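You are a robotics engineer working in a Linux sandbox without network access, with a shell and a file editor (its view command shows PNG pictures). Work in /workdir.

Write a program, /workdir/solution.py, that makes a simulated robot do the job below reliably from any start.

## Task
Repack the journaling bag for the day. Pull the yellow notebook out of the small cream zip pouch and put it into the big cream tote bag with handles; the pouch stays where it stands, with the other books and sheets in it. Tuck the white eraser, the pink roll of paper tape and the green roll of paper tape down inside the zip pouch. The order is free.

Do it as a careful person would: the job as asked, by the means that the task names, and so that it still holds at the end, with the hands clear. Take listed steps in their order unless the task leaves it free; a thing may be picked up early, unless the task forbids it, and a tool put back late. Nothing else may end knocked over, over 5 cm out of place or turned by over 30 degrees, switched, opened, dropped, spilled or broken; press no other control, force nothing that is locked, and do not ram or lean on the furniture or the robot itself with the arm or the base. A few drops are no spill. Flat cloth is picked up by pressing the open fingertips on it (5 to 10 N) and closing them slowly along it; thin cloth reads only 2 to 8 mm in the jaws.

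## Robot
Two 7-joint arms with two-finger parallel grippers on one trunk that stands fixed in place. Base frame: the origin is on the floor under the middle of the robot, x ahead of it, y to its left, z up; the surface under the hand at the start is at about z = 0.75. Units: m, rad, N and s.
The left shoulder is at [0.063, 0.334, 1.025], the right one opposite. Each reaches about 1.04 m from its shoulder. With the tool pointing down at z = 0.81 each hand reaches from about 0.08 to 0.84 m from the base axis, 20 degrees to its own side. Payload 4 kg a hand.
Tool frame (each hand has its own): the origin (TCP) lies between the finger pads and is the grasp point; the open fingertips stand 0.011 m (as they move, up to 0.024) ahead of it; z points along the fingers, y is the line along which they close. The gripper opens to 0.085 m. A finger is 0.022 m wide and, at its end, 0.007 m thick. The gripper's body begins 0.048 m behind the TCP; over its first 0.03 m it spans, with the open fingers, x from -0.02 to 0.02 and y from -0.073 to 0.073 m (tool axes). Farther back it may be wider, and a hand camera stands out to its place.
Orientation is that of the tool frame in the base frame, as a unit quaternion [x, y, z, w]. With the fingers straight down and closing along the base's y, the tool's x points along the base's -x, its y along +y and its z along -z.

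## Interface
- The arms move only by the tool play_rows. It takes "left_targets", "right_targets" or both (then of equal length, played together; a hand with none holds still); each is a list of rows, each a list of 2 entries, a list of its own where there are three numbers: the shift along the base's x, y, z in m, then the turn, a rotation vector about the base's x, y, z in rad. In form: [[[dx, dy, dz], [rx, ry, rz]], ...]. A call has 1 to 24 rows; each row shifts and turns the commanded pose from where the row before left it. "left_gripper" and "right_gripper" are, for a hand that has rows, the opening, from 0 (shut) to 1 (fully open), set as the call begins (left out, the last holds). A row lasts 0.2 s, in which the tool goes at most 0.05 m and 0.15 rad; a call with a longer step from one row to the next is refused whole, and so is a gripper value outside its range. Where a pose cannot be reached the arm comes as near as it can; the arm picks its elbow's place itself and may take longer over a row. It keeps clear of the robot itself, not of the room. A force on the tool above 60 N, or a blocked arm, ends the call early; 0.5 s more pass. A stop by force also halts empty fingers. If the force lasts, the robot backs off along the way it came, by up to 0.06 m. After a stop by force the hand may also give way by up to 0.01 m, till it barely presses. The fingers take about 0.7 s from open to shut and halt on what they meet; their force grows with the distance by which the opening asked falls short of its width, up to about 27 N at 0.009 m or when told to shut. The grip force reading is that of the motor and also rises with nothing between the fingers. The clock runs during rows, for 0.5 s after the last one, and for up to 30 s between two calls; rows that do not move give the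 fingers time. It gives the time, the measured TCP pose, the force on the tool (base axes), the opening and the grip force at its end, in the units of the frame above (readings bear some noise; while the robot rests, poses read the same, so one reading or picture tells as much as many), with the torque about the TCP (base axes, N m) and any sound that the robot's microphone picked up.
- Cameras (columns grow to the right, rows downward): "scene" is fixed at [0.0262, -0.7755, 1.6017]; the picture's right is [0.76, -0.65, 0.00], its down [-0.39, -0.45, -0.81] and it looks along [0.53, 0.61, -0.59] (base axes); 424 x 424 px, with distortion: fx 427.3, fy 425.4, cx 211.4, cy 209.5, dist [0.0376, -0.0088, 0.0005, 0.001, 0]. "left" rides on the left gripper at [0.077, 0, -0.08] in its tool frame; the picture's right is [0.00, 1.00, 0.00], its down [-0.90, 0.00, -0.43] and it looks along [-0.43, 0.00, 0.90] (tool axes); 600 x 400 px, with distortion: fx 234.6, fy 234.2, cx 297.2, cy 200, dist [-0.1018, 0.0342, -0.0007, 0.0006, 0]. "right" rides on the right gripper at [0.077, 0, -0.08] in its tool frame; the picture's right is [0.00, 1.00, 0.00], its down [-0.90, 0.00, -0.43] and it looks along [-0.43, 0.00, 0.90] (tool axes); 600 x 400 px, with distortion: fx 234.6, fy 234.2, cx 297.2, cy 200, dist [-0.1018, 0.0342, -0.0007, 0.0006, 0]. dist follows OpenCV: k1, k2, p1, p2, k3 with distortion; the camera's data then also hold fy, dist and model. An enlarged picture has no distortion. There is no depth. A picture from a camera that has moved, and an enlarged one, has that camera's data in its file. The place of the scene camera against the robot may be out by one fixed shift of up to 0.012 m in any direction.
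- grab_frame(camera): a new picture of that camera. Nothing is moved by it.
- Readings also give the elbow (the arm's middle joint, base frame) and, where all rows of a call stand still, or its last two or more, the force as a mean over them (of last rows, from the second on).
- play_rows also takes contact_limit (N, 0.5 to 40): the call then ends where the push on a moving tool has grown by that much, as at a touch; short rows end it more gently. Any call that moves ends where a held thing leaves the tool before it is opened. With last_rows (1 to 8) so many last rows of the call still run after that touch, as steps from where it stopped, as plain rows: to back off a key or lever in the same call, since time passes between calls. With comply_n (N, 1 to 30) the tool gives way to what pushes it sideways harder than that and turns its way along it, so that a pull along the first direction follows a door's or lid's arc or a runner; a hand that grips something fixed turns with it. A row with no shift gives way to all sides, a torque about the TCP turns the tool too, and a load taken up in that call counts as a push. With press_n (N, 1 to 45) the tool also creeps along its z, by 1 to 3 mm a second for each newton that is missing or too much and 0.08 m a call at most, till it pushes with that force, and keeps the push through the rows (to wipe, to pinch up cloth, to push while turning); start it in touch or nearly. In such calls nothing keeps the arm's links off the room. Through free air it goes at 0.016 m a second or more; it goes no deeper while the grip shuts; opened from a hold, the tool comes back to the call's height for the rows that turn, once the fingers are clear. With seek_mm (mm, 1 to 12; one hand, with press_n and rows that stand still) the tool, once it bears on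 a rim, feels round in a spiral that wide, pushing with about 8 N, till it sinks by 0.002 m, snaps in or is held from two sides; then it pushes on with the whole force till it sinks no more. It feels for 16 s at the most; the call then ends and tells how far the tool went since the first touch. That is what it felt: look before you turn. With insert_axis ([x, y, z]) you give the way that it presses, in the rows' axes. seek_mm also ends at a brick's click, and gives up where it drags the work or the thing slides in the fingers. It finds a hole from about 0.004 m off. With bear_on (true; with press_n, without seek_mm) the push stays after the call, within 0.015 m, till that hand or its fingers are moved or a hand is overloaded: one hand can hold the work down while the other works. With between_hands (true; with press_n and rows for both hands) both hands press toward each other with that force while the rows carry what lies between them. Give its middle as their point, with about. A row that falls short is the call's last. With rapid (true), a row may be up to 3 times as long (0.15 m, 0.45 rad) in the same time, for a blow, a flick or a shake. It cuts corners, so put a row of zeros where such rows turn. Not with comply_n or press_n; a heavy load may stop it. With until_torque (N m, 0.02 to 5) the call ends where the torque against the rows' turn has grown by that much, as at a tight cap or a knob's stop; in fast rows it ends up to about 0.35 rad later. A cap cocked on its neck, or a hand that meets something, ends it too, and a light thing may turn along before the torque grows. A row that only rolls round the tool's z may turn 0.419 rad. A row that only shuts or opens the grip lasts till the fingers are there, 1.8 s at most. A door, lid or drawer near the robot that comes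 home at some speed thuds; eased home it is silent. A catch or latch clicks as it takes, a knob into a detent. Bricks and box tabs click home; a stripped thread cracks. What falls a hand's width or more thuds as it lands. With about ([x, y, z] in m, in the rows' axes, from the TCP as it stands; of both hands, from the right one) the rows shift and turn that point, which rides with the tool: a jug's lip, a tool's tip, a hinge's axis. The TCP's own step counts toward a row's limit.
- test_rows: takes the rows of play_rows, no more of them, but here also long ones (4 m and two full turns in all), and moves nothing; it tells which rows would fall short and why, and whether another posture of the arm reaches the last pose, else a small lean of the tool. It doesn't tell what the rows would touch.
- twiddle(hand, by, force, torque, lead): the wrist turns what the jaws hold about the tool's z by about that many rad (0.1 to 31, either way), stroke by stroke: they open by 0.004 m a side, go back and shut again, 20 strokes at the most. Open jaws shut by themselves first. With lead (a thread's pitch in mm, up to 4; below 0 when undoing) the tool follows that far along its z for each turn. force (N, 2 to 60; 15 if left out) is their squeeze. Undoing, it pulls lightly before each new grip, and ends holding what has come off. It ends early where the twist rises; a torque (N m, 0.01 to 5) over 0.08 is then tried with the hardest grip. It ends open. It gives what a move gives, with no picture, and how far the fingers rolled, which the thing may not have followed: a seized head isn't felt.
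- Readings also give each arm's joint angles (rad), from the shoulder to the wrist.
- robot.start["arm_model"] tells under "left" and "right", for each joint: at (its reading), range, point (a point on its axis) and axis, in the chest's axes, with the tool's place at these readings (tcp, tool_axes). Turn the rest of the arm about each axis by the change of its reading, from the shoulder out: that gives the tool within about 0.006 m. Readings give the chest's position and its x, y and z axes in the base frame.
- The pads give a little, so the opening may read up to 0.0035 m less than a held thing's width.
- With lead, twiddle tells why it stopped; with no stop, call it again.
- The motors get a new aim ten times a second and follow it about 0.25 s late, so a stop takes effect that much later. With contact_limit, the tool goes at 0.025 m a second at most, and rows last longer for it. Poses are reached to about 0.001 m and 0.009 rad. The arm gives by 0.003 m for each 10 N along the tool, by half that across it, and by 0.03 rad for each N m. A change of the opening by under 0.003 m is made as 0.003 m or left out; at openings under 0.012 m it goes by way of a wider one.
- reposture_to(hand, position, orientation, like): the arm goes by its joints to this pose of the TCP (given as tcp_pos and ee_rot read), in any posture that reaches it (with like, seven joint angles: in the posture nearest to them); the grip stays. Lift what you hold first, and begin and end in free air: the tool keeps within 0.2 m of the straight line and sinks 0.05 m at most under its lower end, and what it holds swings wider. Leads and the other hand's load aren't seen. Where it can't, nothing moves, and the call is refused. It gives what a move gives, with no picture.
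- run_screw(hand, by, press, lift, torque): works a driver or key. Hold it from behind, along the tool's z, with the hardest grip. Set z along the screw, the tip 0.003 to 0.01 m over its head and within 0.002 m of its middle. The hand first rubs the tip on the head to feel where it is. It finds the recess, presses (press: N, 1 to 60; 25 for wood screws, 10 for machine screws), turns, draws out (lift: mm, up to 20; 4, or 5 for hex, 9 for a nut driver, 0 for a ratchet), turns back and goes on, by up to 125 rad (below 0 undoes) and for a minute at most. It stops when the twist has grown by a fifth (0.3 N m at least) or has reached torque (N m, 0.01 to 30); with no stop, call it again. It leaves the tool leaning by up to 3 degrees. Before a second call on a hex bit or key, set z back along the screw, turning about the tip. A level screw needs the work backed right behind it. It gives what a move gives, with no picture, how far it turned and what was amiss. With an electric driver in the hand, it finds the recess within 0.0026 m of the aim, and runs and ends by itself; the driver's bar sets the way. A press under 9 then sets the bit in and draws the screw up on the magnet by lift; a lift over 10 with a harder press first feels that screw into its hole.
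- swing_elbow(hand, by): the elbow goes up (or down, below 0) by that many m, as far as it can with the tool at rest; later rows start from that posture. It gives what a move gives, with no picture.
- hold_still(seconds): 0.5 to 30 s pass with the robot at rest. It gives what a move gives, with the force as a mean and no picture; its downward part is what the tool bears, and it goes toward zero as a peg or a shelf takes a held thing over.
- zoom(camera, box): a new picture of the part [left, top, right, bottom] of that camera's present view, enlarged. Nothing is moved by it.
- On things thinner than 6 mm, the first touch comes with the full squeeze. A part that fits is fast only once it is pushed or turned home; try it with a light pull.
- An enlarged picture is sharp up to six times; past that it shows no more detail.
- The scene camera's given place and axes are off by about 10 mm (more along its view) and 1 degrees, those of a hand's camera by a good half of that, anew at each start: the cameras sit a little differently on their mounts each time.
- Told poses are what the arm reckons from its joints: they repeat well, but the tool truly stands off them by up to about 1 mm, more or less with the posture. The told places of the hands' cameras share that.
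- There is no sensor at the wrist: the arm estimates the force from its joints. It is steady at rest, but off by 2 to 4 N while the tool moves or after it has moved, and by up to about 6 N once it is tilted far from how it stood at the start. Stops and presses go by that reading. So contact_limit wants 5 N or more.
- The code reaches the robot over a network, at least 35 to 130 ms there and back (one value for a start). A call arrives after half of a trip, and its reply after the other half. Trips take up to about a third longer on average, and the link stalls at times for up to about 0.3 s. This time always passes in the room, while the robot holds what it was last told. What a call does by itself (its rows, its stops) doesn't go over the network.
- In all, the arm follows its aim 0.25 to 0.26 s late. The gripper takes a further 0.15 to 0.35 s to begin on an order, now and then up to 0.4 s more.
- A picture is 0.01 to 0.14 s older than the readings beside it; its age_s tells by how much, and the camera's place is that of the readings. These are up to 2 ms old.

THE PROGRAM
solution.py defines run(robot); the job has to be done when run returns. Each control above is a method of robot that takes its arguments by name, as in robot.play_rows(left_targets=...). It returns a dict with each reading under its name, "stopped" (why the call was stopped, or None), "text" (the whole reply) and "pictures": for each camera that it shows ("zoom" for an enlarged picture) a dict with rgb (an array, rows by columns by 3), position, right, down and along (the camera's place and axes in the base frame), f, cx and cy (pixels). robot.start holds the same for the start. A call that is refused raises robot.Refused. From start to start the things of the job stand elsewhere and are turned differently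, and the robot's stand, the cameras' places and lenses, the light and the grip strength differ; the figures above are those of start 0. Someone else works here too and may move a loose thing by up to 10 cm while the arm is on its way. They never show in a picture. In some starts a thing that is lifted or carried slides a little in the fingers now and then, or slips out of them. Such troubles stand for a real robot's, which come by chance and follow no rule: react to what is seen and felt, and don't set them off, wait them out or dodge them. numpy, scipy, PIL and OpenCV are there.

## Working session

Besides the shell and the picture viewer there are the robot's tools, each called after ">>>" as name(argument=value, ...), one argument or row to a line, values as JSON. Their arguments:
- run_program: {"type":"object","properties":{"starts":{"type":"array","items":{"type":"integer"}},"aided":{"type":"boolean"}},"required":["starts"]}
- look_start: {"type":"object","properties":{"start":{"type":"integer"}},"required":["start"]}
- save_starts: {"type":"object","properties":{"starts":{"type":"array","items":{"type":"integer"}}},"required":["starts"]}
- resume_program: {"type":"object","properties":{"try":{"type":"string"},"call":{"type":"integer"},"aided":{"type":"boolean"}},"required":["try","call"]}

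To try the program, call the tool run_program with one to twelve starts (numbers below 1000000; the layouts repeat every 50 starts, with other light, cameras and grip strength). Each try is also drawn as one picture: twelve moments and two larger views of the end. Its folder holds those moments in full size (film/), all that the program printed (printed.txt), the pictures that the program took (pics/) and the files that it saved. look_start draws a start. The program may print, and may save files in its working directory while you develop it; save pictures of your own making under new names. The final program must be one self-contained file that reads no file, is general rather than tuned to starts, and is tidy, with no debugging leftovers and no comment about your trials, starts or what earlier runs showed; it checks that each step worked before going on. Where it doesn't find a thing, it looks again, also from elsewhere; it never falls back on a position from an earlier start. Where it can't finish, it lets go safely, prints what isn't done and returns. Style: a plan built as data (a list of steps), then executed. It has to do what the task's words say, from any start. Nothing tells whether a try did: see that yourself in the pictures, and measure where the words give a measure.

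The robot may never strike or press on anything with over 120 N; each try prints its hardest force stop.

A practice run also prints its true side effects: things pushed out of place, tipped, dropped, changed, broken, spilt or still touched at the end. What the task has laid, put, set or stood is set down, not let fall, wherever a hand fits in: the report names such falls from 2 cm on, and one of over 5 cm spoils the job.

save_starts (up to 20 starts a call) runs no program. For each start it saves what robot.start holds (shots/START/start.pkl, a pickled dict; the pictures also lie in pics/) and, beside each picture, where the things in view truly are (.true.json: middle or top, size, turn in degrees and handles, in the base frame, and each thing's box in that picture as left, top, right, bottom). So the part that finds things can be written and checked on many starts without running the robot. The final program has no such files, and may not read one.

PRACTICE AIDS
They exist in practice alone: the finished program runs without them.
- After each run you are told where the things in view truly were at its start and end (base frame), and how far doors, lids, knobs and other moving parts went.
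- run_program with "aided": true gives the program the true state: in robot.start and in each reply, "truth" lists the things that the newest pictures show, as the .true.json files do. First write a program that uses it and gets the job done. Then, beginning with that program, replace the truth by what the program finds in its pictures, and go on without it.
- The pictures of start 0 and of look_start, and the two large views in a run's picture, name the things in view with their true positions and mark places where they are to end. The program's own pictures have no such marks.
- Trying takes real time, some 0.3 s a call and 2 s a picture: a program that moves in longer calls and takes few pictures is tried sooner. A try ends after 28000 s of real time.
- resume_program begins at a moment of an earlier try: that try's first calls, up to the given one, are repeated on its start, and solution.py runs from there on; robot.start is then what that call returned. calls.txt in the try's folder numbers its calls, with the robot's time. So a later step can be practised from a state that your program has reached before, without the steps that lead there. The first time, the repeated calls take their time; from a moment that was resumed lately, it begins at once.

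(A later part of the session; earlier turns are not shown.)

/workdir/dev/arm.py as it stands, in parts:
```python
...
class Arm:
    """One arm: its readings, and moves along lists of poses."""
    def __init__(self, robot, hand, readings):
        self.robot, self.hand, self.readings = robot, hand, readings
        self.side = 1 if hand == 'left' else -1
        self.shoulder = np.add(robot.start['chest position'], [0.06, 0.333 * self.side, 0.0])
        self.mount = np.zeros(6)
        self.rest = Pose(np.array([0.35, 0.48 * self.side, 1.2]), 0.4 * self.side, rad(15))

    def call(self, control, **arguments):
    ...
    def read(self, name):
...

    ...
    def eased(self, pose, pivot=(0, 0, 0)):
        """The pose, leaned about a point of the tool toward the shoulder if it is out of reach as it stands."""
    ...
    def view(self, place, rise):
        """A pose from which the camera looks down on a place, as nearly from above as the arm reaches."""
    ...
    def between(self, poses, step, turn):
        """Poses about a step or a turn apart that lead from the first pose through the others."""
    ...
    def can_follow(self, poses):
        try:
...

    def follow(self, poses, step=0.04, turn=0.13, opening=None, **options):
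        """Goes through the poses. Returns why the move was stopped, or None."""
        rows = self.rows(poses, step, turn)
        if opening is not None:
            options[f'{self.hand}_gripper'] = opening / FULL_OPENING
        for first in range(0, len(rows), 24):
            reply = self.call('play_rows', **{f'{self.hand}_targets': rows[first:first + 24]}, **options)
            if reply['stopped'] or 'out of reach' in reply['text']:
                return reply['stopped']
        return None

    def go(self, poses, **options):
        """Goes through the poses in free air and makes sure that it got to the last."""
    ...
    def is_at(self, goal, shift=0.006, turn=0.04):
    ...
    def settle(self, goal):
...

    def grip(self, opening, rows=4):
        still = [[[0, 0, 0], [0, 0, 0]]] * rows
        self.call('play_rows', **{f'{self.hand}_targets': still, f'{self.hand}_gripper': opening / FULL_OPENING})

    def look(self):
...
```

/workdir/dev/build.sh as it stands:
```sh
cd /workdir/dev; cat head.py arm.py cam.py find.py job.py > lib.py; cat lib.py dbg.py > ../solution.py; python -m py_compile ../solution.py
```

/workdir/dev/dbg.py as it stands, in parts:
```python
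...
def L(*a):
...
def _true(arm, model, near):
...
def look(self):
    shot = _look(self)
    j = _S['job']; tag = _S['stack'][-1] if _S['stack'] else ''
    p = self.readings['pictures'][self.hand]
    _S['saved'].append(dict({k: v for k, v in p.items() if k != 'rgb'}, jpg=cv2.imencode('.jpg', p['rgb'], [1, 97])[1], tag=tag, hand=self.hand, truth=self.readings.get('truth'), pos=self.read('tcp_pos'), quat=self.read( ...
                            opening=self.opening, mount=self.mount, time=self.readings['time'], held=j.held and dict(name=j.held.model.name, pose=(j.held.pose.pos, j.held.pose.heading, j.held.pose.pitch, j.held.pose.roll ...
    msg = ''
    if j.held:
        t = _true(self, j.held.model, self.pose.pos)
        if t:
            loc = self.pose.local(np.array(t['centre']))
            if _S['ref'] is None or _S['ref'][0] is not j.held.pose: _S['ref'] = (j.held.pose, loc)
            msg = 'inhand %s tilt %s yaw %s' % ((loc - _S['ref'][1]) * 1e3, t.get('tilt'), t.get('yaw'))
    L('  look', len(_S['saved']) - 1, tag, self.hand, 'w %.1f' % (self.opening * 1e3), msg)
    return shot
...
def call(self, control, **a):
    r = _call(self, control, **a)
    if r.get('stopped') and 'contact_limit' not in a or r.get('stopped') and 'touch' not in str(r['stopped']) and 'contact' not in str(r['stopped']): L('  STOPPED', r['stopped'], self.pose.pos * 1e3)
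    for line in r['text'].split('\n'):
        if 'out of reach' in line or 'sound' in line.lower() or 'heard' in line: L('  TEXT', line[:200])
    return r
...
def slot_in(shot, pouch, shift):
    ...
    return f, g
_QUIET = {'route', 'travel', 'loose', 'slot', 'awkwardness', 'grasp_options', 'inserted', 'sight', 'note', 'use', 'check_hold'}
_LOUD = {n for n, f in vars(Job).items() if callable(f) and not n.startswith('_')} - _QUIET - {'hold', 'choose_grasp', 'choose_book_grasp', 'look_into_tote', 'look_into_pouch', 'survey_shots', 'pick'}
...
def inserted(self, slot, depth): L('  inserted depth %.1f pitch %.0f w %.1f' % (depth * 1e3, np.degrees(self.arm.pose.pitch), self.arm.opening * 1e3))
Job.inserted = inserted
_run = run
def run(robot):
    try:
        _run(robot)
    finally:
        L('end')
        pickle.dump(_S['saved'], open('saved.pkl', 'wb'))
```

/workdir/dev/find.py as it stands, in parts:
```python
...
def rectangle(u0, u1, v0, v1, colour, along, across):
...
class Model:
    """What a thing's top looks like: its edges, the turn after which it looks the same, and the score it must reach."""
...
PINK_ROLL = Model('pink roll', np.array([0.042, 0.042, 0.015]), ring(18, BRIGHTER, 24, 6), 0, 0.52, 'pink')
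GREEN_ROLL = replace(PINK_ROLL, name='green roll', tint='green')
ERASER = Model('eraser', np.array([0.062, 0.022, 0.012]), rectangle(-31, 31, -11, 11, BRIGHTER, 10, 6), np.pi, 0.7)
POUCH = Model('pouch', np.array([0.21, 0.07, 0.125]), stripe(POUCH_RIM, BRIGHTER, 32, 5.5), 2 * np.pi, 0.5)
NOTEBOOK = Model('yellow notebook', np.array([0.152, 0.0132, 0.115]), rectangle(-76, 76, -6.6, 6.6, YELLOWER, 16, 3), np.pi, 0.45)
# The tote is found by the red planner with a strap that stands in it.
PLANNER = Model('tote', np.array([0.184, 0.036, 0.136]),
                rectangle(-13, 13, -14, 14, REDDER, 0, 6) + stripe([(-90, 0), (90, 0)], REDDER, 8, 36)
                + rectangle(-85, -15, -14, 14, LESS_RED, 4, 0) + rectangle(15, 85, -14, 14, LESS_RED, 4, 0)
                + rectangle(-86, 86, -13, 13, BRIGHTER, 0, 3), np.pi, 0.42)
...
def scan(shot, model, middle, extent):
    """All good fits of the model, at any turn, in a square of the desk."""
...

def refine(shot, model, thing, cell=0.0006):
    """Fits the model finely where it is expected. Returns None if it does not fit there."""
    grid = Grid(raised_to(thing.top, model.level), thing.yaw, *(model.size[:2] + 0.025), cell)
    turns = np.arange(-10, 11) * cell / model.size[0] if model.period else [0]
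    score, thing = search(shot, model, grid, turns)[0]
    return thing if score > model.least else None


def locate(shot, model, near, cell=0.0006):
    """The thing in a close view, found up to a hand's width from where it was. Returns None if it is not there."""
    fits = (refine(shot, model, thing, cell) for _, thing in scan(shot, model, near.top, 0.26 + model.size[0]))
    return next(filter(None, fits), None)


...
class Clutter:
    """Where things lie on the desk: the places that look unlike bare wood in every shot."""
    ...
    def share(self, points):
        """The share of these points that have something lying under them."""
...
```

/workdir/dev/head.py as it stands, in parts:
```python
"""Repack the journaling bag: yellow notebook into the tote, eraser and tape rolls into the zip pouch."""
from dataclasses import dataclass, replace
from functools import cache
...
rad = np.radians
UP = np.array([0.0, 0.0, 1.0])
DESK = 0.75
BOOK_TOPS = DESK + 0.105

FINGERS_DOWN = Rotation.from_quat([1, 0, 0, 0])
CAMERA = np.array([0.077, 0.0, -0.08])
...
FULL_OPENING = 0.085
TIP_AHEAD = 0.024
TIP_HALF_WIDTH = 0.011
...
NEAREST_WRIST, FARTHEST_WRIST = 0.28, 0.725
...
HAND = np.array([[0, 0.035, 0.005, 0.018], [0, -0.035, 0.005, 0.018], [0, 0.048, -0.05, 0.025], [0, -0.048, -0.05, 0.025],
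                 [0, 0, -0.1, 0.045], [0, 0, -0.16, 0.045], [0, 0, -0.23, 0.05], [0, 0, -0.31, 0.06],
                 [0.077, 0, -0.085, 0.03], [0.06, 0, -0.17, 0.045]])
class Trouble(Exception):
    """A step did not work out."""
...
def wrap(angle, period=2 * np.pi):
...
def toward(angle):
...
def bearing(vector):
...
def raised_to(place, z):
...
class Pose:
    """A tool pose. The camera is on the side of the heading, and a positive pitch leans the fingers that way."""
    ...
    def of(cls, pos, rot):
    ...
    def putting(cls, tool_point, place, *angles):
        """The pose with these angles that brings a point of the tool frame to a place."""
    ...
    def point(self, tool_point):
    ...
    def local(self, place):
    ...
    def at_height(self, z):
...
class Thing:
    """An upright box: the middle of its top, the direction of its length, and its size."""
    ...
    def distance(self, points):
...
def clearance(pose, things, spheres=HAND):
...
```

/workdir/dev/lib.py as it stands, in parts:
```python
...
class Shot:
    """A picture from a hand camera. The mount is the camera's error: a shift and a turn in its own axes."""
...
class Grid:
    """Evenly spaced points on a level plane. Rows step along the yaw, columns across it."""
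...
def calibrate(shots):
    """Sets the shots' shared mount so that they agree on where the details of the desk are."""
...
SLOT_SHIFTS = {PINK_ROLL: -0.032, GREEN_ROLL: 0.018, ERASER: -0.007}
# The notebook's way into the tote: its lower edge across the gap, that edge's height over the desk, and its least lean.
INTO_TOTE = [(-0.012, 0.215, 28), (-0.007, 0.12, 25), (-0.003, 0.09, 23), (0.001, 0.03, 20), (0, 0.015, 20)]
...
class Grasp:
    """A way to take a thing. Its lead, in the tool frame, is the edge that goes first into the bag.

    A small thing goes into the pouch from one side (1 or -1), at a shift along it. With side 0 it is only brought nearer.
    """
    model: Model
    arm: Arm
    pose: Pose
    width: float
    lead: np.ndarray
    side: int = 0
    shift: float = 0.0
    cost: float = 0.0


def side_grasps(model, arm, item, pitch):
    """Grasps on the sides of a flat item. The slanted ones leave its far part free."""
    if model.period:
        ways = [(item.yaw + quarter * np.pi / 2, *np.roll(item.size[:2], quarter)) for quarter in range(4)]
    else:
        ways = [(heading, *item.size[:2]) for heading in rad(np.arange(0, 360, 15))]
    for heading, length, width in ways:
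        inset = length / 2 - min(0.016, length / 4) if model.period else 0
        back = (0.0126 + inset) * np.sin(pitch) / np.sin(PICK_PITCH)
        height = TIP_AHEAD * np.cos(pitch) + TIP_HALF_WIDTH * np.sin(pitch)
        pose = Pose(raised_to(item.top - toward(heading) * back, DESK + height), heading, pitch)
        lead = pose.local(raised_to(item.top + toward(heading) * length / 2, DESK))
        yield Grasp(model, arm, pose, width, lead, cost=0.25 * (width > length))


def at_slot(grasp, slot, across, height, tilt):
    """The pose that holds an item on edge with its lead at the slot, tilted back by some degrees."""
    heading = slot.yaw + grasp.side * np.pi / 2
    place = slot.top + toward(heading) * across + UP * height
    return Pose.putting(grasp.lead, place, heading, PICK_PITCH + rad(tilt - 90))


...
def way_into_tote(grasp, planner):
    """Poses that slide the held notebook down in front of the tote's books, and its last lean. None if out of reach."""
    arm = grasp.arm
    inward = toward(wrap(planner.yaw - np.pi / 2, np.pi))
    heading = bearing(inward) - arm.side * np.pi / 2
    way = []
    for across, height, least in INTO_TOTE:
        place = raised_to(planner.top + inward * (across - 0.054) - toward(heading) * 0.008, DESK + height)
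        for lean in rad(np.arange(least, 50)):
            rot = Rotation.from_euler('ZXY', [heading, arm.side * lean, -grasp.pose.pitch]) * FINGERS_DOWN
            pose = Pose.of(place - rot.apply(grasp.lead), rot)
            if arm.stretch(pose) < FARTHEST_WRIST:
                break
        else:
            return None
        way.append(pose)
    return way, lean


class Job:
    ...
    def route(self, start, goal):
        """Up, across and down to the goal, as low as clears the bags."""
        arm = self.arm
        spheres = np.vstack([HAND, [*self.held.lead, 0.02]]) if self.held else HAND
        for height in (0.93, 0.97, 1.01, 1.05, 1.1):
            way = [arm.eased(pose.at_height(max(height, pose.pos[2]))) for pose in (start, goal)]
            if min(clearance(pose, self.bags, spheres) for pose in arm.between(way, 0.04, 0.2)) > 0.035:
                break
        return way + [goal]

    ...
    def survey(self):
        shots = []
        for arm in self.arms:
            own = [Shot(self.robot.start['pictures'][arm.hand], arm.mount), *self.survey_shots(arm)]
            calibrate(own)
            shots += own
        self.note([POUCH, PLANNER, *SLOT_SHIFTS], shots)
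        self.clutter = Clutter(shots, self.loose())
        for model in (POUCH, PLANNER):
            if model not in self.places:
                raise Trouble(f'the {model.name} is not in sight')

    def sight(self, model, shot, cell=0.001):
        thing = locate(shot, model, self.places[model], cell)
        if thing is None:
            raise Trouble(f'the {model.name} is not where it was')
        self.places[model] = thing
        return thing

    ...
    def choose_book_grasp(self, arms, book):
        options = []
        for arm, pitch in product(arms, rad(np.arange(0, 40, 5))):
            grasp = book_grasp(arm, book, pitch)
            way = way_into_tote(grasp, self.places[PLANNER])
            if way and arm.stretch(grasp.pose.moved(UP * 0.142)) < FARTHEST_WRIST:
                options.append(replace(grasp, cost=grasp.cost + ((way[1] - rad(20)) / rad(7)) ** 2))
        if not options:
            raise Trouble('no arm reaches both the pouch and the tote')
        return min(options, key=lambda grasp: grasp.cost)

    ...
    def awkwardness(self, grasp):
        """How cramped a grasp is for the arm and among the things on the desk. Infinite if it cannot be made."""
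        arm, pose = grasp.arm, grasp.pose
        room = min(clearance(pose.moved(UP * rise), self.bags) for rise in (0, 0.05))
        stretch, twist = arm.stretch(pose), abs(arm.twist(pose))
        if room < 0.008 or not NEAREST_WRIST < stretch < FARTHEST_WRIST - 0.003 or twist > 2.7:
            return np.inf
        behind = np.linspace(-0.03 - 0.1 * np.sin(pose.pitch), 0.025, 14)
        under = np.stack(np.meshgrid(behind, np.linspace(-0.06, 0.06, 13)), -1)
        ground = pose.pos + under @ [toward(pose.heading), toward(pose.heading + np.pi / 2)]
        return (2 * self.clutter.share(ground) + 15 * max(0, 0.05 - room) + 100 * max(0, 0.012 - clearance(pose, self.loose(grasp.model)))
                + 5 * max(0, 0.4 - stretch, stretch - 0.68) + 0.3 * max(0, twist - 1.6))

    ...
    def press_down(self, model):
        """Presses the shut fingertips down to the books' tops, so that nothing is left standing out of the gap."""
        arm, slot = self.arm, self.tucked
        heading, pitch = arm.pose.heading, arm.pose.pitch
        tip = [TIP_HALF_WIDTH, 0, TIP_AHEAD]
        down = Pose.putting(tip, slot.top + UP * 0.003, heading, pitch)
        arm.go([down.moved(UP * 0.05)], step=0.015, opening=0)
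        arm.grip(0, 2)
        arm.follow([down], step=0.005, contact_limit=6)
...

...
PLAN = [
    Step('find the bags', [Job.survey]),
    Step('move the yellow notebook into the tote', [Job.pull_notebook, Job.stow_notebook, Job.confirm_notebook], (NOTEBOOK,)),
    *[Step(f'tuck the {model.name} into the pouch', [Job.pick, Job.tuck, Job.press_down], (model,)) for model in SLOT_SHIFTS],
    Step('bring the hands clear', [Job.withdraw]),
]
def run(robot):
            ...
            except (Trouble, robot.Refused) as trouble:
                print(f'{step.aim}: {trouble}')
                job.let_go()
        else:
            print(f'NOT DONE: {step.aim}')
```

View /workdir/v/a.png

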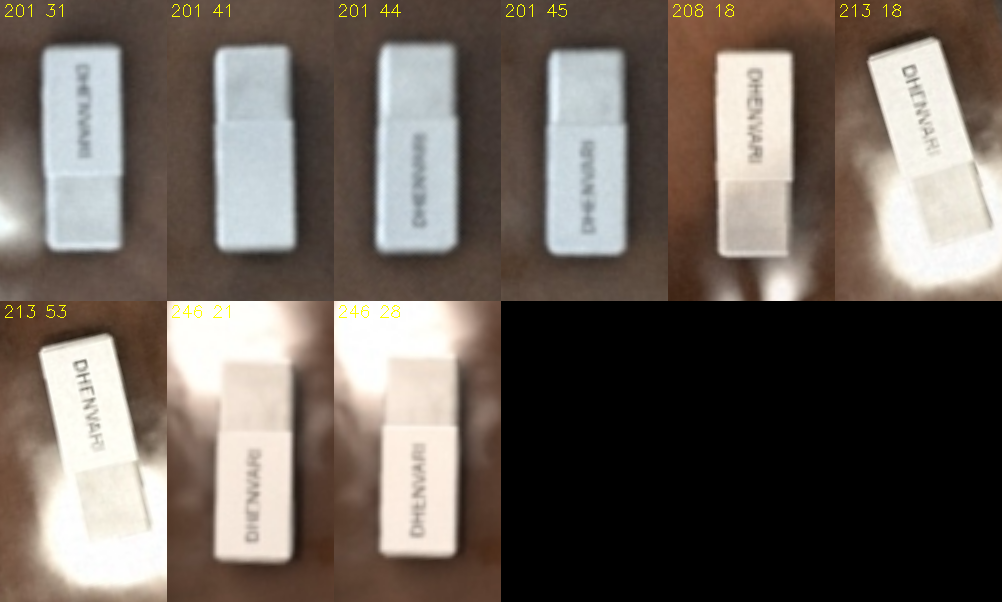

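```bash
cd /workdir/dev; cp job.py job_v1.py; python - <<'E'
import re
a=open('arm.py').read()
a=a.replace("""        self.mount = np.zeros(6)
""","""        self.mount = np.zeros(6)
        self.asked = FULL_OPENING
""")
a=a.replace("""        if opening is not None:
            options[f'{self.hand}_gripper'] = opening / FULL_OPENING
""","""        if opening is not None:
            self.asked = opening
            options[f'{self.hand}_gripper'] = opening / FULL_OPENING
""")
a=a.replace("""    def grip(self, opening, rows=4):
        still = [[[0, 0, 0], [0, 0, 0]]] * rows
        self.call('play_rows', **{f'{self.hand}_targets': still, f'{self.hand}_gripper': opening / FULL_OPENING})
""","""    def lower(self, goal, beyond=0.0, slack=0.003, step=0.003, limit=5):
        \"\"\"Feels its way down to a pose, or a little beyond. Returns how far above the pose it came to rest.\"\"\"
        for _ in range(2):
            self.follow([goal.moved(-UP * beyond)], step=step, contact_limit=limit)
            height = self.pose.pos[2] - goal.pos[2]
            if height < slack:
                break
        return height

    def unwind(self, goal):
        \"\"\"Goes to a high pose by way of the joints, so that the arm is in its usual posture there.\"\"\"
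        usual = [-self.side * bearing(goal.pos - self.shoulder), 0.3, 0, 1.2, 0, 1.6, -self.side * self.twist(goal)]
        try:
            self.call('reposture_to', hand=self.hand, position=goal.pos.tolist(), orientation=goal.rot.as_quat().tolist(), like=usual)
        except self.robot.Refused:
            self.follow([goal])

    def grip(self, opening):
        self.asked = min(opening, FULL_OPENING)
        still = [[[0, 0, 0], [0, 0, 0]]] * 4
        self.call('play_rows', **{f'{self.hand}_targets': still, f'{self.hand}_gripper': self.asked / FULL_OPENING})
""")
open('arm.py','w').write(a)
f=open('find.py').read()
f=f.replace("NOTEBOOK = Model('yellow notebook', np.array([0.152, 0.0132, 0.115]), rectangle(-76, 76,","NOTEBOOK = Model('yellow notebook', np.array([0.156, 0.0132, 0.109]), rectangle(-78, 78,")
f=f.replace("""def locate(shot, model, near, cell=0.0006):
    \"\"\"The thing in a close view, found up to a hand's width from where it was. Returns None if it is not there.\"\"\"
    fits = (refine(shot, model, thing, cell) for _, thing in scan(shot, model, near.top, 0.26 + model.size[0]))
    return next(filter(None, fits), None)
""","""def apart(thing, others):
    return all(np.linalg.norm(thing.top - other.top) > 0.02 for other in others)


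def locate(shot, model, near, lookalikes=()):
    \"\"\"The thing in a close view, found up to a hand's width from where it was. Returns None if it is not there.\"\"\"
    fits = scan(shot, model, near.top, 0.26 + model.size[0])
    return next(filter(None, (refine(shot, model, thing) for _, thing in fits if apart(thing, lookalikes))), None)
""")
f=f.replace("def refine(shot, model, thing, cell=0.0006):","def refine(shot, model, thing, cell=0.0008):")
open('find.py','w').write(f)
h=open('head.py').read()
h=h.replace("BOOK_TOPS = DESK + 0.105","BOOK_TOPS = DESK + 0.1045")
open('head.py','w').write(h)
E
cat > job.py <<'E'
# ---------------------------------------------------------------- grasps

PICK_PITCH = rad(50)
SLOT_SHIFTS = {PINK_ROLL: -0.032, GREEN_ROLL: 0.018, ERASER: -0.007}
# The notebook is lifted this far, turned askew so that it can stand on its neighbours, and gripped again further down.
NOTEBOOK_LIFT, NOTEBOOK_SKEW, REGRIP = 0.116, rad(9), 0.019
# The notebook's way into the tote: its lower edge across the gap, that edge's height over the desk, and its least lean.
INTO_TOTE = [(-0.012, 0.215, 28), (-0.007, 0.12, 25), (-0.003, 0.09, 23), (0.001, 0.03, 20), (0, 0.008, 20)]


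@dataclass(eq=False)
class Grasp:
    """A way to take a thing. Its lead, in the tool frame, is the edge that goes first into the bag.

    A small thing goes into the pouch from one side (1 or -1), at a shift along it. With side 0 it is only brought nearer.
    """
    model: Model
    arm: Arm
    pose: Pose
    width: float
    lead: np.ndarray
    side: int = 0
    shift: float = 0.0
    cost: float = 0.0

    def leading(self, place, turn=0.0):
        """The grasp's pose, turned about the vertical, with its lead at a place."""
        return Pose.putting(self.lead, place, self.pose.heading + turn, self.pose.pitch, self.pose.roll)

    def made_at(self, pose):
        """The same thing, where it is, gripped with the hand at another pose."""
        return replace(self, pose=pose, lead=pose.local(self.pose.point(self.lead)))


def side_grasps(model, arm, item, pitch):
    """Grasps on the sides of a flat item. The slanted ones leave its far part free."""
    if model.period:
        ways = [(item.yaw + quarter * np.pi / 2, *np.roll(item.size[:2], quarter)) for quarter in range(4)]
    else:
        ways = [(heading, *item.size[:2]) for heading in rad(np.arange(0, 360, 15))]
    for heading, length, width in ways:
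        inset = length / 2 - min(0.016, length / 4) if model.period else 0
        back = (0.0126 + inset) * np.sin(pitch) / np.sin(PICK_PITCH)
        height = TIP_AHEAD * np.cos(pitch) + TIP_HALF_WIDTH * np.sin(pitch)
        pose = Pose(raised_to(item.top - toward(heading) * back, DESK + height), heading, pitch)
        lead = pose.local(raised_to(item.top + toward(heading) * length / 2, DESK))
        yield Grasp(model, arm, pose, width, lead, cost=0.25 * (width > length))


def at_slot(grasp, slot, across, height, tilt):
    """The pose that holds an item on edge with its lead at the slot, tilted back by some degrees."""
    heading = slot.yaw + grasp.side * np.pi / 2
    place = slot.top + toward(heading) * across + UP * height
    return Pose.putting(grasp.lead, place, heading, PICK_PITCH + rad(tilt - 90))


def book_grasp(arm, book, pitch):
    """A pinch on the strip by which the notebook stands above its neighbours, with the fingertips on these."""
    along = toward(wrap(book.yaw, np.pi))
    corner = raised_to(book.top, BOOK_TOPS) - along * (0.011 - 0.006 * min(1, pitch / rad(20)))
    pose = Pose.putting([-TIP_HALF_WIDTH, 0, TIP_AHEAD], corner, bearing(along), pitch)
    return Grasp(NOTEBOOK, arm, pose, book.size[1], pose.local(raised_to(book.top, DESK)), cost=(pitch / rad(20)) ** 2)


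def into_tote(planner):
    """The level direction in which one crosses the tote from its front to the planner."""
    return toward(wrap(planner.yaw - np.pi / 2, np.pi))


def way_into_tote(grasp, planner, offset=0.0):
    """Poses that slide the held notebook down in front of the tote's books, and its last lean. None if out of reach."""
    arm, inward = grasp.arm, into_tote(planner)
    heading = bearing(inward) - arm.side * np.pi / 2
    way = []
    for across, height, least in INTO_TOTE:
        place = raised_to(planner.top + inward * (across + offset - 0.054) - toward(heading) * 0.008, DESK + height)
        for lean in rad(np.arange(least, 50)):
            rot = Rotation.from_euler('ZXY', [heading, arm.side * lean, -grasp.pose.pitch]) * FINGERS_DOWN
            pose = Pose.of(place - rot.apply(grasp.lead), rot)
            if arm.stretch(pose) < FARTHEST_WRIST:
                break
        else:
            return None
        way.append(pose)
    return way, lean


# ---------------------------------------------------------------- the job

class Job:
    def __init__(self, robot):
        self.robot = robot
        readings = dict(robot.start)
        self.arms = [Arm(robot, hand, readings) for hand in ('left', 'right')]
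        self.arm = self.arms[0]
        self.places = {}
        self.lookalikes = {}
        self.clutter = None
        self.held = None

    # Moving about

    @property
    def bags(self):
        if POUCH not in self.places or PLANNER not in self.places:
            return []
        pouch, planner = self.places[POUCH], self.places[PLANNER]
        tote = Thing(raised_to(planner.top - into_tote(planner) * 0.045, DESK + 0.21), planner.yaw, np.array([0.28, 0.27, 0.21]))
        return [replace(pouch, top=pouch.top + UP * 0.005), tote]

    def loose(self, but=None):
        return [self.places[model] for model in SLOT_SHIFTS if model in self.places and model is not but]

    def route(self, start, goal):
        """Up, across and down to the goal, as low as clears the bags."""
        arm = self.arm
        spheres = np.vstack([HAND, [*self.held.lead, 0.02]]) if self.held else HAND
        for height in (0.93, 0.97, 1.01, 1.05, 1.1):
            way = [arm.eased(pose.at_height(max(height, pose.pos[2]))) for pose in (start, goal)]
            if min(clearance(pose, self.bags, spheres) for pose in arm.between(way, 0.04, 0.2)) > 0.035:
                break
        return way + [goal]

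    def travel(self, goal, **options):
        near = self.arm.is_at(goal, 0.045, 0.6)
        self.arm.go([goal] if near else self.route(self.arm.pose, goal), **options)

    def park(self):
        arm = self.arm
        arm.follow([arm.eased(arm.pose.at_height(max(arm.pose.pos[2], 1.12)))])
        arm.unwind(arm.rest)

    def use(self, arm):
        if arm is not self.arm:
            self.park()
            self.arm = arm

    # Holding

    def hold(self, grasp):
        self.held = grasp.made_at(self.arm.pose)
        self.check_hold()

    @property
    def holding(self):
        arm = self.arm
        return self.held is not None and arm.asked + 0.0015 < arm.opening and abs(arm.opening - self.held.width) < 0.005

    def check_hold(self):
        if not self.holding:
            raise Trouble('the fingers do not hold it')

    def release(self, room):
        self.held = None
        self.arm.grip(self.arm.opening + room)

    # Looking

    def survey_shots(self, arm):
        y = arm.side * 0.32
        arm.unwind(Pose(np.array([0.45, y, 1.12]), arm.side * np.pi / 2))
        shots = [arm.look()]
        for pose in (Pose(np.array([0.5, y, 1.2]), 0, rad(28)), Pose(np.array([0.66, 0.8 * y, 1.17]), -0.2 * arm.side, rad(48))):
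            arm.follow([pose])
            shots.append(arm.look())
        arm.follow([arm.rest])
        return shots

    def note(self, models, shots):
        """Notes the best fit of each model. The other fits of the first look are other things that look like it."""
        for model in models:
            fits = [fit for shot in shots for fit in scan(shot, model, shot.place + [0.1, 0, 0], 1.2)]
            things = [thing for _, thing in sorted(fits, key=lambda fit: -fit[0]) if apart(thing, self.lookalikes.get(model, []))]
            if things:
                self.places[model] = things[0]
                self.lookalikes.setdefault(model, [thing for thing in things if things[0].distance(thing.top) > 0.12])

    def survey(self):
        shots = []
        for arm in self.arms:
            own = [Shot(self.robot.start['pictures'][arm.hand], arm.mount), *self.survey_shots(arm)]
            calibrate(own)
            shots += own
        self.note([POUCH, PLANNER, *SLOT_SHIFTS], shots)
        self.clutter = Clutter(shots, self.loose())
        for model in (POUCH, PLANNER):
            if model not in self.places:
                raise Trouble(f'the {model.name} is not in sight')

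    def search_desk(self, model):
        self.park()
        self.note([model], [shot for arm in self.arms for shot in self.survey_shots(arm)])
        if model not in self.places:
            raise Trouble(f'the {model.name} is not in sight')

    def sight(self, model, shot):
        """Notes where the shot shows a thing. Returns how far that is from its last place, or infinity if it is not seen."""
        before = self.places[model]
        thing = locate(shot, model, before, self.lookalikes.get(model, ()))
        if thing is None:
            return np.inf
        self.places[model] = thing
        turn = abs(wrap(thing.yaw - before.yaw, model.period)) if model.period else 0
        return np.linalg.norm(thing.top - before.top) + turn * model.size[0] / 2

    def look_closely(self, model, view):
        """A shot of a thing from the pose that view(place, extra height) gives, taken again if the thing has moved."""
        extra = 0.0
        for _ in range(4):
            self.travel(view(self.places[model], extra), step=0.03, turn=0.12)
            shot = self.arm.look()
            moved = self.sight(model, shot)
            if moved < 0.025 and not extra:
                return shot
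            extra = 0.1 if moved == np.inf else 0.0
        raise Trouble(f'the {model.name} is not where it was')

    def look_into_tote(self):
        return self.look_closely(PLANNER, lambda planner, extra: self.arm.view(planner.top - [0.07 + extra, 0, 0], 0.32 + extra))

    def look_into_pouch(self, rise=0.2):
        return self.look_closely(POUCH, lambda pouch, extra: self.arm.view(pouch.top, rise + extra))

    # The notebook

    def choose_book_grasp(self, arms, book):
        options = []
        for arm, pitch in product(arms, rad(np.arange(0, 40, 5))):
            grasp = book_grasp(arm, book, pitch)
            way = way_into_tote(grasp.made_at(grasp.pose.moved(-UP * REGRIP)), self.places[PLANNER])
            foot = raised_to(book.top, DESK + NOTEBOOK_LIFT + 0.005)
            if way and max(arm.stretch(grasp.leading(foot, turn)) for turn in (0, NOTEBOOK_SKEW)) < FARTHEST_WRIST:
                options.append(replace(grasp, cost=grasp.cost + ((way[1] - rad(20)) / rad(7)) ** 2))
        if not options:
            raise Trouble('no arm reaches both the pouch and the tote')
        return min(options, key=lambda grasp: grasp.cost)

    def find_notebook(self, model, shot):
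        book = refine(shot, model, self.places[POUCH], 0.0005)
        if book is None:
            raise Trouble('it does not show in the pouch')
        return book

    def pinch_notebook(self, model):
        pouch = self.places[POUCH]
        self.use(self.choose_book_grasp(self.arms, replace(pouch, size=model.size)).arm)
        arm = self.arm
        self.look_into_tote()
        grasp = self.choose_book_grasp([arm], self.find_notebook(model, self.look_into_pouch()))
        arm.go([grasp.pose.moved(UP * 0.06), grasp.pose.moved(UP * 0.035)], opening=0.022)
        book = refine(arm.look(), model, Thing(raised_to(grasp.pose.point(grasp.lead), model.level), grasp.pose.heading, model.size), 0.0005)
        if book is None:
            raise Trouble('it is no longer under the fingers')
        self.checked(book, grasp)
        arm.go([grasp.pose.moved(UP * 0.012)], step=0.01)
        arm.settle(grasp.pose.moved(UP * 0.012))
        if arm.lower(grasp.pose, 0.004, 0.002, step=0.002) > 0.002:
            raise Trouble('the fingers did not get down beside it')
        arm.grip(grasp.width - 0.0035)
        self.hold(grasp)

    def checked(self, book, grasp):
        pass

    def lift_notebook(self, model):
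        """Raises the notebook over its neighbours, drawing it back from under the end of the zip."""
        arm, grasp, pouch = self.arm, self.held, self.places[POUCH]
        foot = grasp.pose.point(grasp.lead)
        back = -pouch.along * np.clip((foot - pouch.top) @ pouch.along + 0.004, -0.01, 0.011)
        arm.go([grasp.leading(foot + 0.8 * back + UP * 0.008)], step=0.004)
        arm.go([grasp.leading(foot + back + UP * rise) for rise in (0.04, NOTEBOOK_LIFT)], step=0.02)
        self.check_hold()

    def regrip_notebook(self, model):
        arm, grasp = self.arm, self.held
        foot = arm.pose.point(grasp.lead)
        standing = grasp.leading(raised_to(foot, BOOK_TOPS - 0.001), NOTEBOOK_SKEW)
        arm.follow([grasp.leading(foot, NOTEBOOK_SKEW), standing.moved(UP * 0.007)], turn=0.06)
        if arm.lower(standing, 0.006, 0.004, step=0.002) < -0.004 and self.holding:
            raise Trouble('it does not come to stand on its neighbours')
        self.held = None
        arm.grip(0.021)
        arm.lower(standing.moved(-UP * REGRIP), step=0.005)
        arm.grip(0)
        self.hold(replace(grasp, pose=standing))
        arm.go([arm.eased(arm.pose.moved(UP * 0.035))], step=0.012)
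        self.check_hold()
        arm.look()

    def stow_notebook(self, model):
        if not self.held:
            return
        arm = self.arm
        arm.follow([arm.eased(arm.pose.moved(UP * 0.075 - toward(arm.pose.heading) * 0.03))], step=0.025)
        for offset in (0, -0.01, 0.006):
            way, _ = way_into_tote(self.held, self.places[PLANNER], offset) or (None, None)
            if way is None:
                continue
            arm.go(way[:1], step=0.025, turn=0.1)
            self.check_hold()
            arm.look()
            arm.go(way[1:2], step=0.015)
            arm.follow(way[2:], step=0.005, contact_limit=10)
            self.check_hold()
            self.stowed()
            if arm.pose.point(self.held.lead)[2] < DESK + 0.025:
                break
        else:
            raise Trouble('it meets something on its way down')
        self.release(0.01)
        back = arm.pose.moved(arm.pose.rot.apply([0, 0, -0.045]))
        arm.follow([back], step=0.008)
        arm.go([back.moved([-0.06, 0, 0.14])], step=0.025)
        arm.grip(FULL_OPENING)

    def stowed(self):
        pass

    def confirm_notebook(self, model):
        shot = self.look_into_tote()
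        planner = self.places[PLANNER]
        fits = scan(shot, model, planner.top - into_tote(planner) * 0.06, 0.24)
        if not any(-0.11 < (thing.top - planner.top) @ into_tote(planner) < -0.03 for _, thing in fits):
            raise Trouble('it does not show in the tote')

    # The small things

    def slot(self, shift):
        pouch = self.places[POUCH]
        return replace(pouch, top=raised_to(pouch.top + pouch.along * shift, BOOK_TOPS))

    def awkwardness(self, grasp):
        """How cramped a grasp is for the arm and among the things on the desk. Infinite if it cannot be made."""
        arm, pose = grasp.arm, grasp.pose
        room = min(clearance(pose.moved(UP * rise), self.bags) for rise in (0, 0.05))
        stretch, twist = arm.stretch(pose), abs(arm.twist(pose))
        if room < 0.008 or not NEAREST_WRIST < stretch < FARTHEST_WRIST - 0.003 or twist > 2.7:
            return np.inf
        behind = np.linspace(-0.03 - 0.1 * np.sin(pose.pitch), 0.025, 14)
        under = np.stack(np.meshgrid(behind, np.linspace(-0.06, 0.06, 13)), -1)
        ground = pose.pos + under @ [toward(pose.heading), toward(pose.heading + np.pi / 2)]
        crowding = 15 * max(0, 0.05 - room) + 100 * max(0, 0.012 - clearance(pose, self.loose(grasp.model)))
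        strain = 5 * max(0, 0.4 - stretch, stretch - 0.68) + 0.3 * max(0, twist - 1.6)
        return 2 * self.clutter.share(ground) + crowding + strain

    def grasp_options(self, model):
        for arm, pitch in product(self.arms, (PICK_PITCH, PICK_PITCH / 2, 0)):
            for grasp in side_grasps(model, arm, self.places[model], pitch):
                cost = grasp.cost + self.awkwardness(grasp) + 0.4 * (arm is not self.arm)
                if cost == np.inf:
                    continue
                yield replace(grasp, cost=cost + 1.5 + 0.2 * abs(arm.twist(grasp.pose)))
                if pitch != PICK_PITCH:
                    continue
                for side, shift in product((1, -1), np.arange(SLOT_SHIFTS[model], grasp.width / 2 - 0.054, -0.012)):
                    option = replace(grasp, side=side, shift=shift)
                    goals = [at_slot(option, self.slot(shift), 0, *stage) for stage in ((0.02, 25), (0, 0))]
                    stretch = max(map(arm.stretch, goals))
                    if stretch < FARTHEST_WRIST:
                        turn = abs(arm.twist(grasp.pose) - arm.twist(goals[0]))
                        yield replace(option, cost=cost + 0.2 * turn + 5 * max(0, stretch - 0.68) + 10 * (SLOT_SHIFTS[model] - shift))

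    def choose_grasp(self, model):
        for grasp in sorted(self.grasp_options(model), key=lambda grasp: grasp.cost)[:30]:
            self.use(grasp.arm)
            way = self.route(self.arm.pose, grasp.pose)
            if grasp.side:
                way += self.route(grasp.pose, at_slot(grasp, self.slot(grasp.shift), 0, 0, 0))
            if self.arm.can_follow(way):
                return grasp
        raise Trouble('no arm can take it')

    def approach(self, model):
        """Brings the open fingers over a small thing, following it if it has been moved. Returns the grasp."""
        for _ in range(5):
            if model not in self.places:
                self.search_desk(model)
            grasp, arm = self.choose_grasp(model), self.arm
            hover = arm.eased(grasp.pose.moved(UP * 0.06))
            self.travel(hover, opening=min(grasp.width + 0.024, FULL_OPENING))
            moved = self.sight(model, arm.look())
            if moved == np.inf:
                self.travel(arm.view(self.places[model].top, 0.3))
                moved = self.sight(model, arm.look())
            if moved == np.inf:
                del self.places[model]
            elif moved < 0.014:
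                if not arm.is_at(hover):
                    self.travel(hover)
                ways = side_grasps(model, arm, self.places[model], grasp.pose.pitch)
                nearest = min(ways, key=lambda other: abs(wrap(other.pose.heading - grasp.pose.heading)))
                return replace(grasp, pose=nearest.pose, lead=nearest.lead)
        raise Trouble('it does not stay in its place')

    def take(self, model):
        grasp = self.approach(model)
        arm = self.arm
        arm.go([grasp.pose.moved(UP * 0.04), grasp.pose.moved(UP * 0.02)], step=0.02)
        if arm.lower(grasp.pose, slack=0.004, step=0.005, limit=7) > 0.004:
            raise Trouble('the fingers did not get down beside it')
        arm.grip(grasp.width - 0.012)
        self.hold(grasp)
        arm.look()

    def set_down(self):
        """Lays the held small thing on a free spot that both arms reach."""
        arm, grasp = self.arm, self.held
        middle = np.array([0.45, 0, grasp.pose.pos[2]])
        spots = Grid(middle, 0, 0.24, 0.36, 0.03).points.reshape(-1, 3)

        def cost(pose):
            crowding = max(0, 0.15 - min(thing.distance(pose.pos) for thing in self.bags + self.loose(grasp.model)))
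            return self.awkwardness(replace(grasp, pose=pose)) + 10 * crowding + 2 * np.linalg.norm(pose.pos - middle)

        pose = min((replace(grasp.pose, pos=spot, heading=bearing(spot - arm.shoulder)) for spot in spots), key=cost)
        self.travel(pose.moved(UP * 0.02), step=0.03, turn=0.12)
        self.check_hold()
        arm.lower(pose, slack=0.01, step=0.004, limit=6)
        self.release(0.02)
        item = self.places[grasp.model]
        self.places[grasp.model] = Thing(pose.point(grasp.pose.local(item.top)), item.yaw + pose.heading - grasp.pose.heading, item.size)
        arm.go([pose.moved(UP * 0.06)], step=0.02)

    def pick(self, model):
        for _ in range(3):
            self.take(model)
            if self.held.side:
                return
            self.set_down()
        raise Trouble('no arm can take it to the pouch')

    def slot_view(self, pouch, extra):
        heading = pouch.yaw + self.held.side * np.pi / 2
        pose = Pose.putting(CAMERA, pouch.top + UP * (0.17 + extra) + toward(heading) * (0.015 + extra / 2), heading)
        return self.arm.eased(pose, pose.local(pouch.top))

    def tuck(self, model):
        arm, grasp = self.arm, self.held
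        shot = self.look_closely(POUCH, self.slot_view)
        self.check_hold()
        self.tucked = slot = slot_in(shot, self.places[POUCH], grasp.shift)
        arm.go([at_slot(grasp, slot, -0.002, 0.035, 25)], step=0.02, turn=0.1)
        middle = -model.size[2] / 2
        way = [(-0.002, -0.004, 25), (middle - 0.002, -0.004, 25), (middle - 0.002, -0.007, 8), (middle, -0.009, 0), (middle, -0.05, 0)]
        for offset in (0, 0.003, -0.003, 0.006, -0.006):
            over = at_slot(grasp, slot, offset - 0.002, 0.005, 25)
            arm.go([over], step=0.01)
            arm.settle(over)
            arm.follow([at_slot(grasp, slot, offset + across, *rest) for across, *rest in way], step=0.003, turn=0.06, contact_limit=5)
            depth = BOOK_TOPS - arm.pose.point(grasp.lead)[2]
            self.inserted(slot, depth)
            if depth > 0.0055 or not self.holding:
                break
            arm.go([arm.pose.moved(UP * 0.012)], step=0.006)
        else:
            raise Trouble('it does not go in between the books')
        self.release(0.01)
        del self.places[model]
        arm.go([arm.pose.moved(UP * 0.05)], step=0.015)

    def inserted(self, slot, depth):
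        pass

    def press_down(self, model):
        """Presses the shut fingertips down to the books' tops, so that nothing is left standing out of the gap."""
        arm = self.arm
        down = Pose.putting([TIP_HALF_WIDTH, 0, TIP_AHEAD], self.tucked.top + UP * 0.003, arm.pose.heading, arm.pose.pitch)
        arm.go([down.moved(UP * 0.05)], step=0.015)
        arm.grip(0)
        height = arm.lower(down, step=0.005)
        self.pressed(height)
        arm.go([down.moved(UP * 0.06)], step=0.02)
        arm.grip(FULL_OPENING)
        if height > 0.015:
            raise Trouble('it stands out of the pouch')

    def pressed(self, height):
        pass

    def confirm_tucked(self, model):
        shot = self.look_into_pouch(0.24)
        stray = locate(shot, model, self.places[POUCH], self.lookalikes.get(model, ()))
        if stray:
            self.places[model] = stray
            raise Trouble('it lies beside the pouch')

    # When a step fails

    def let_go(self):
        """Lowers what is held until it rests on something, and opens the fingers."""
        arm = self.arm
        drop = arm.pose.point(self.held.lead)[2] - DESK
        arm.follow([arm.pose.moved(-UP * drop)], step=0.005, contact_limit=5)
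        self.release(0.01)

    def recover(self):
        arm, grasp = self.arm, self.held
        if self.holding and grasp.model in SLOT_SHIFTS:
            with suppress(Trouble, self.robot.Refused):
                self.set_down()
        if self.holding:
            self.let_go()
        elif arm.opening > arm.asked + 0.0015:
            self.release(0.01)
        self.held = None
        arm.follow([arm.eased(arm.pose.moved(UP * 0.05))], step=0.012)
        self.park()
        arm.grip(FULL_OPENING)


# ---------------------------------------------------------------- the plan

@dataclass
class Step:
    """Actions that are run in turn on a thing, and again if one fails. Without an essential step the rest cannot be done."""
    aim: str
    actions: list
    things: tuple = ()
    essential: bool = False


PLAN = [
    Step('find the bags', [Job.survey], essential=True),
    Step('pull the yellow notebook out of the pouch',
         [Job.pinch_notebook, Job.lift_notebook, Job.regrip_notebook], (NOTEBOOK,), essential=True),
    Step('put the yellow notebook into the tote', [Job.stow_notebook, Job.confirm_notebook], (NOTEBOOK,)),
    *[Step(f'tuck the {model.name} into the pouch', [Job.pick, Job.tuck, Job.press_down, Job.confirm_tucked], (model,))
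      for model in SLOT_SHIFTS],
    Step('bring the hands clear', [Job.park]),
]


def carry_out(job, step):
    for _ in range(4):
        try:
            for action in step.actions:
                action(job, *step.things)
            return True
        except (Trouble, job.robot.Refused) as trouble:
            print(f'{step.aim}: {trouble}')
            with suppress(Trouble, job.robot.Refused):
                job.recover()
    return False


def run(robot):
    job = Job(robot)
    blocked = False
    for step in PLAN:
        if blocked or not carry_out(job, step):
            print(f'NOT DONE: {step.aim}')
            blocked = blocked or step.essential
E
sed -i 's/^from dataclasses import/from contextlib import suppress\nfrom dataclasses import/' head.py
python - <<'E'
d=open('/workdir/dev/dbg.py').read()
d=d.replace("_QUIET = {'route',","_QUIET = {'checked', 'stowed', 'pressed', 'release', 'slot_view', 'look_closely', 'find_notebook', 'route',")
d=d.replace("Job.inserted = inserted\n","""Job.inserted = inserted
def checked(self, book, grasp):
    t = _true(self.arm, NOTEBOOK, book.top); foot = grasp.pose.point(grasp.lead)
    L('  book: second look - first', (book.top - foot)[:2] * 1e3, 'yaw %.1f %.1f' % (np.degrees(grasp.pose.heading), np.degrees(book.yaw)), 'first - true', None if t is None else (foot - t['centre'])[:2] * 1e3)
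Job.checked = checked
def stowed(self): L('  stowed at %.1f' % ((self.arm.pose.point(self.held.lead)[2] - DESK) * 1e3), self.arm.read('wrist_force'))
Job.stowed = stowed
def pressed(self, h): L('  pressed %.1f' % (h * 1e3))
Job.pressed = pressed
_lower = Arm.lower
def lower(self, *a, **k):
    h = _lower(self, *a, **k); L('  lower %.1f' % (h * 1e3), self.read('wrist_force')); return h
Arm.lower = lower
_unwind = Arm.unwind
def unwind(self, goal):
    _unwind(self, goal); L('  unwind', self.hand, self.is_at(goal), np.array(self.read('joint angles')))
Arm.unwind = unwind
""")
d=d.replace("""    if r.get('stopped') and 'contact_limit' not in a or r.get('stopped') and 'touch' not in str(r['stopped']) and 'contact' not in str(r['stopped']): L('  STOPPED', r['stopped'], self.pose.pos * 1e3)""","""    if r.get('stopped') and 'changed by as much' not in str(r['stopped']): L('  STOPPED', str(r['stopped'])[:80], self.pose.pos * 1e3)""")
open('/workdir/dev/dbg.py','w').write(d)
E
sh build.sh
```

```text
(no output)
```

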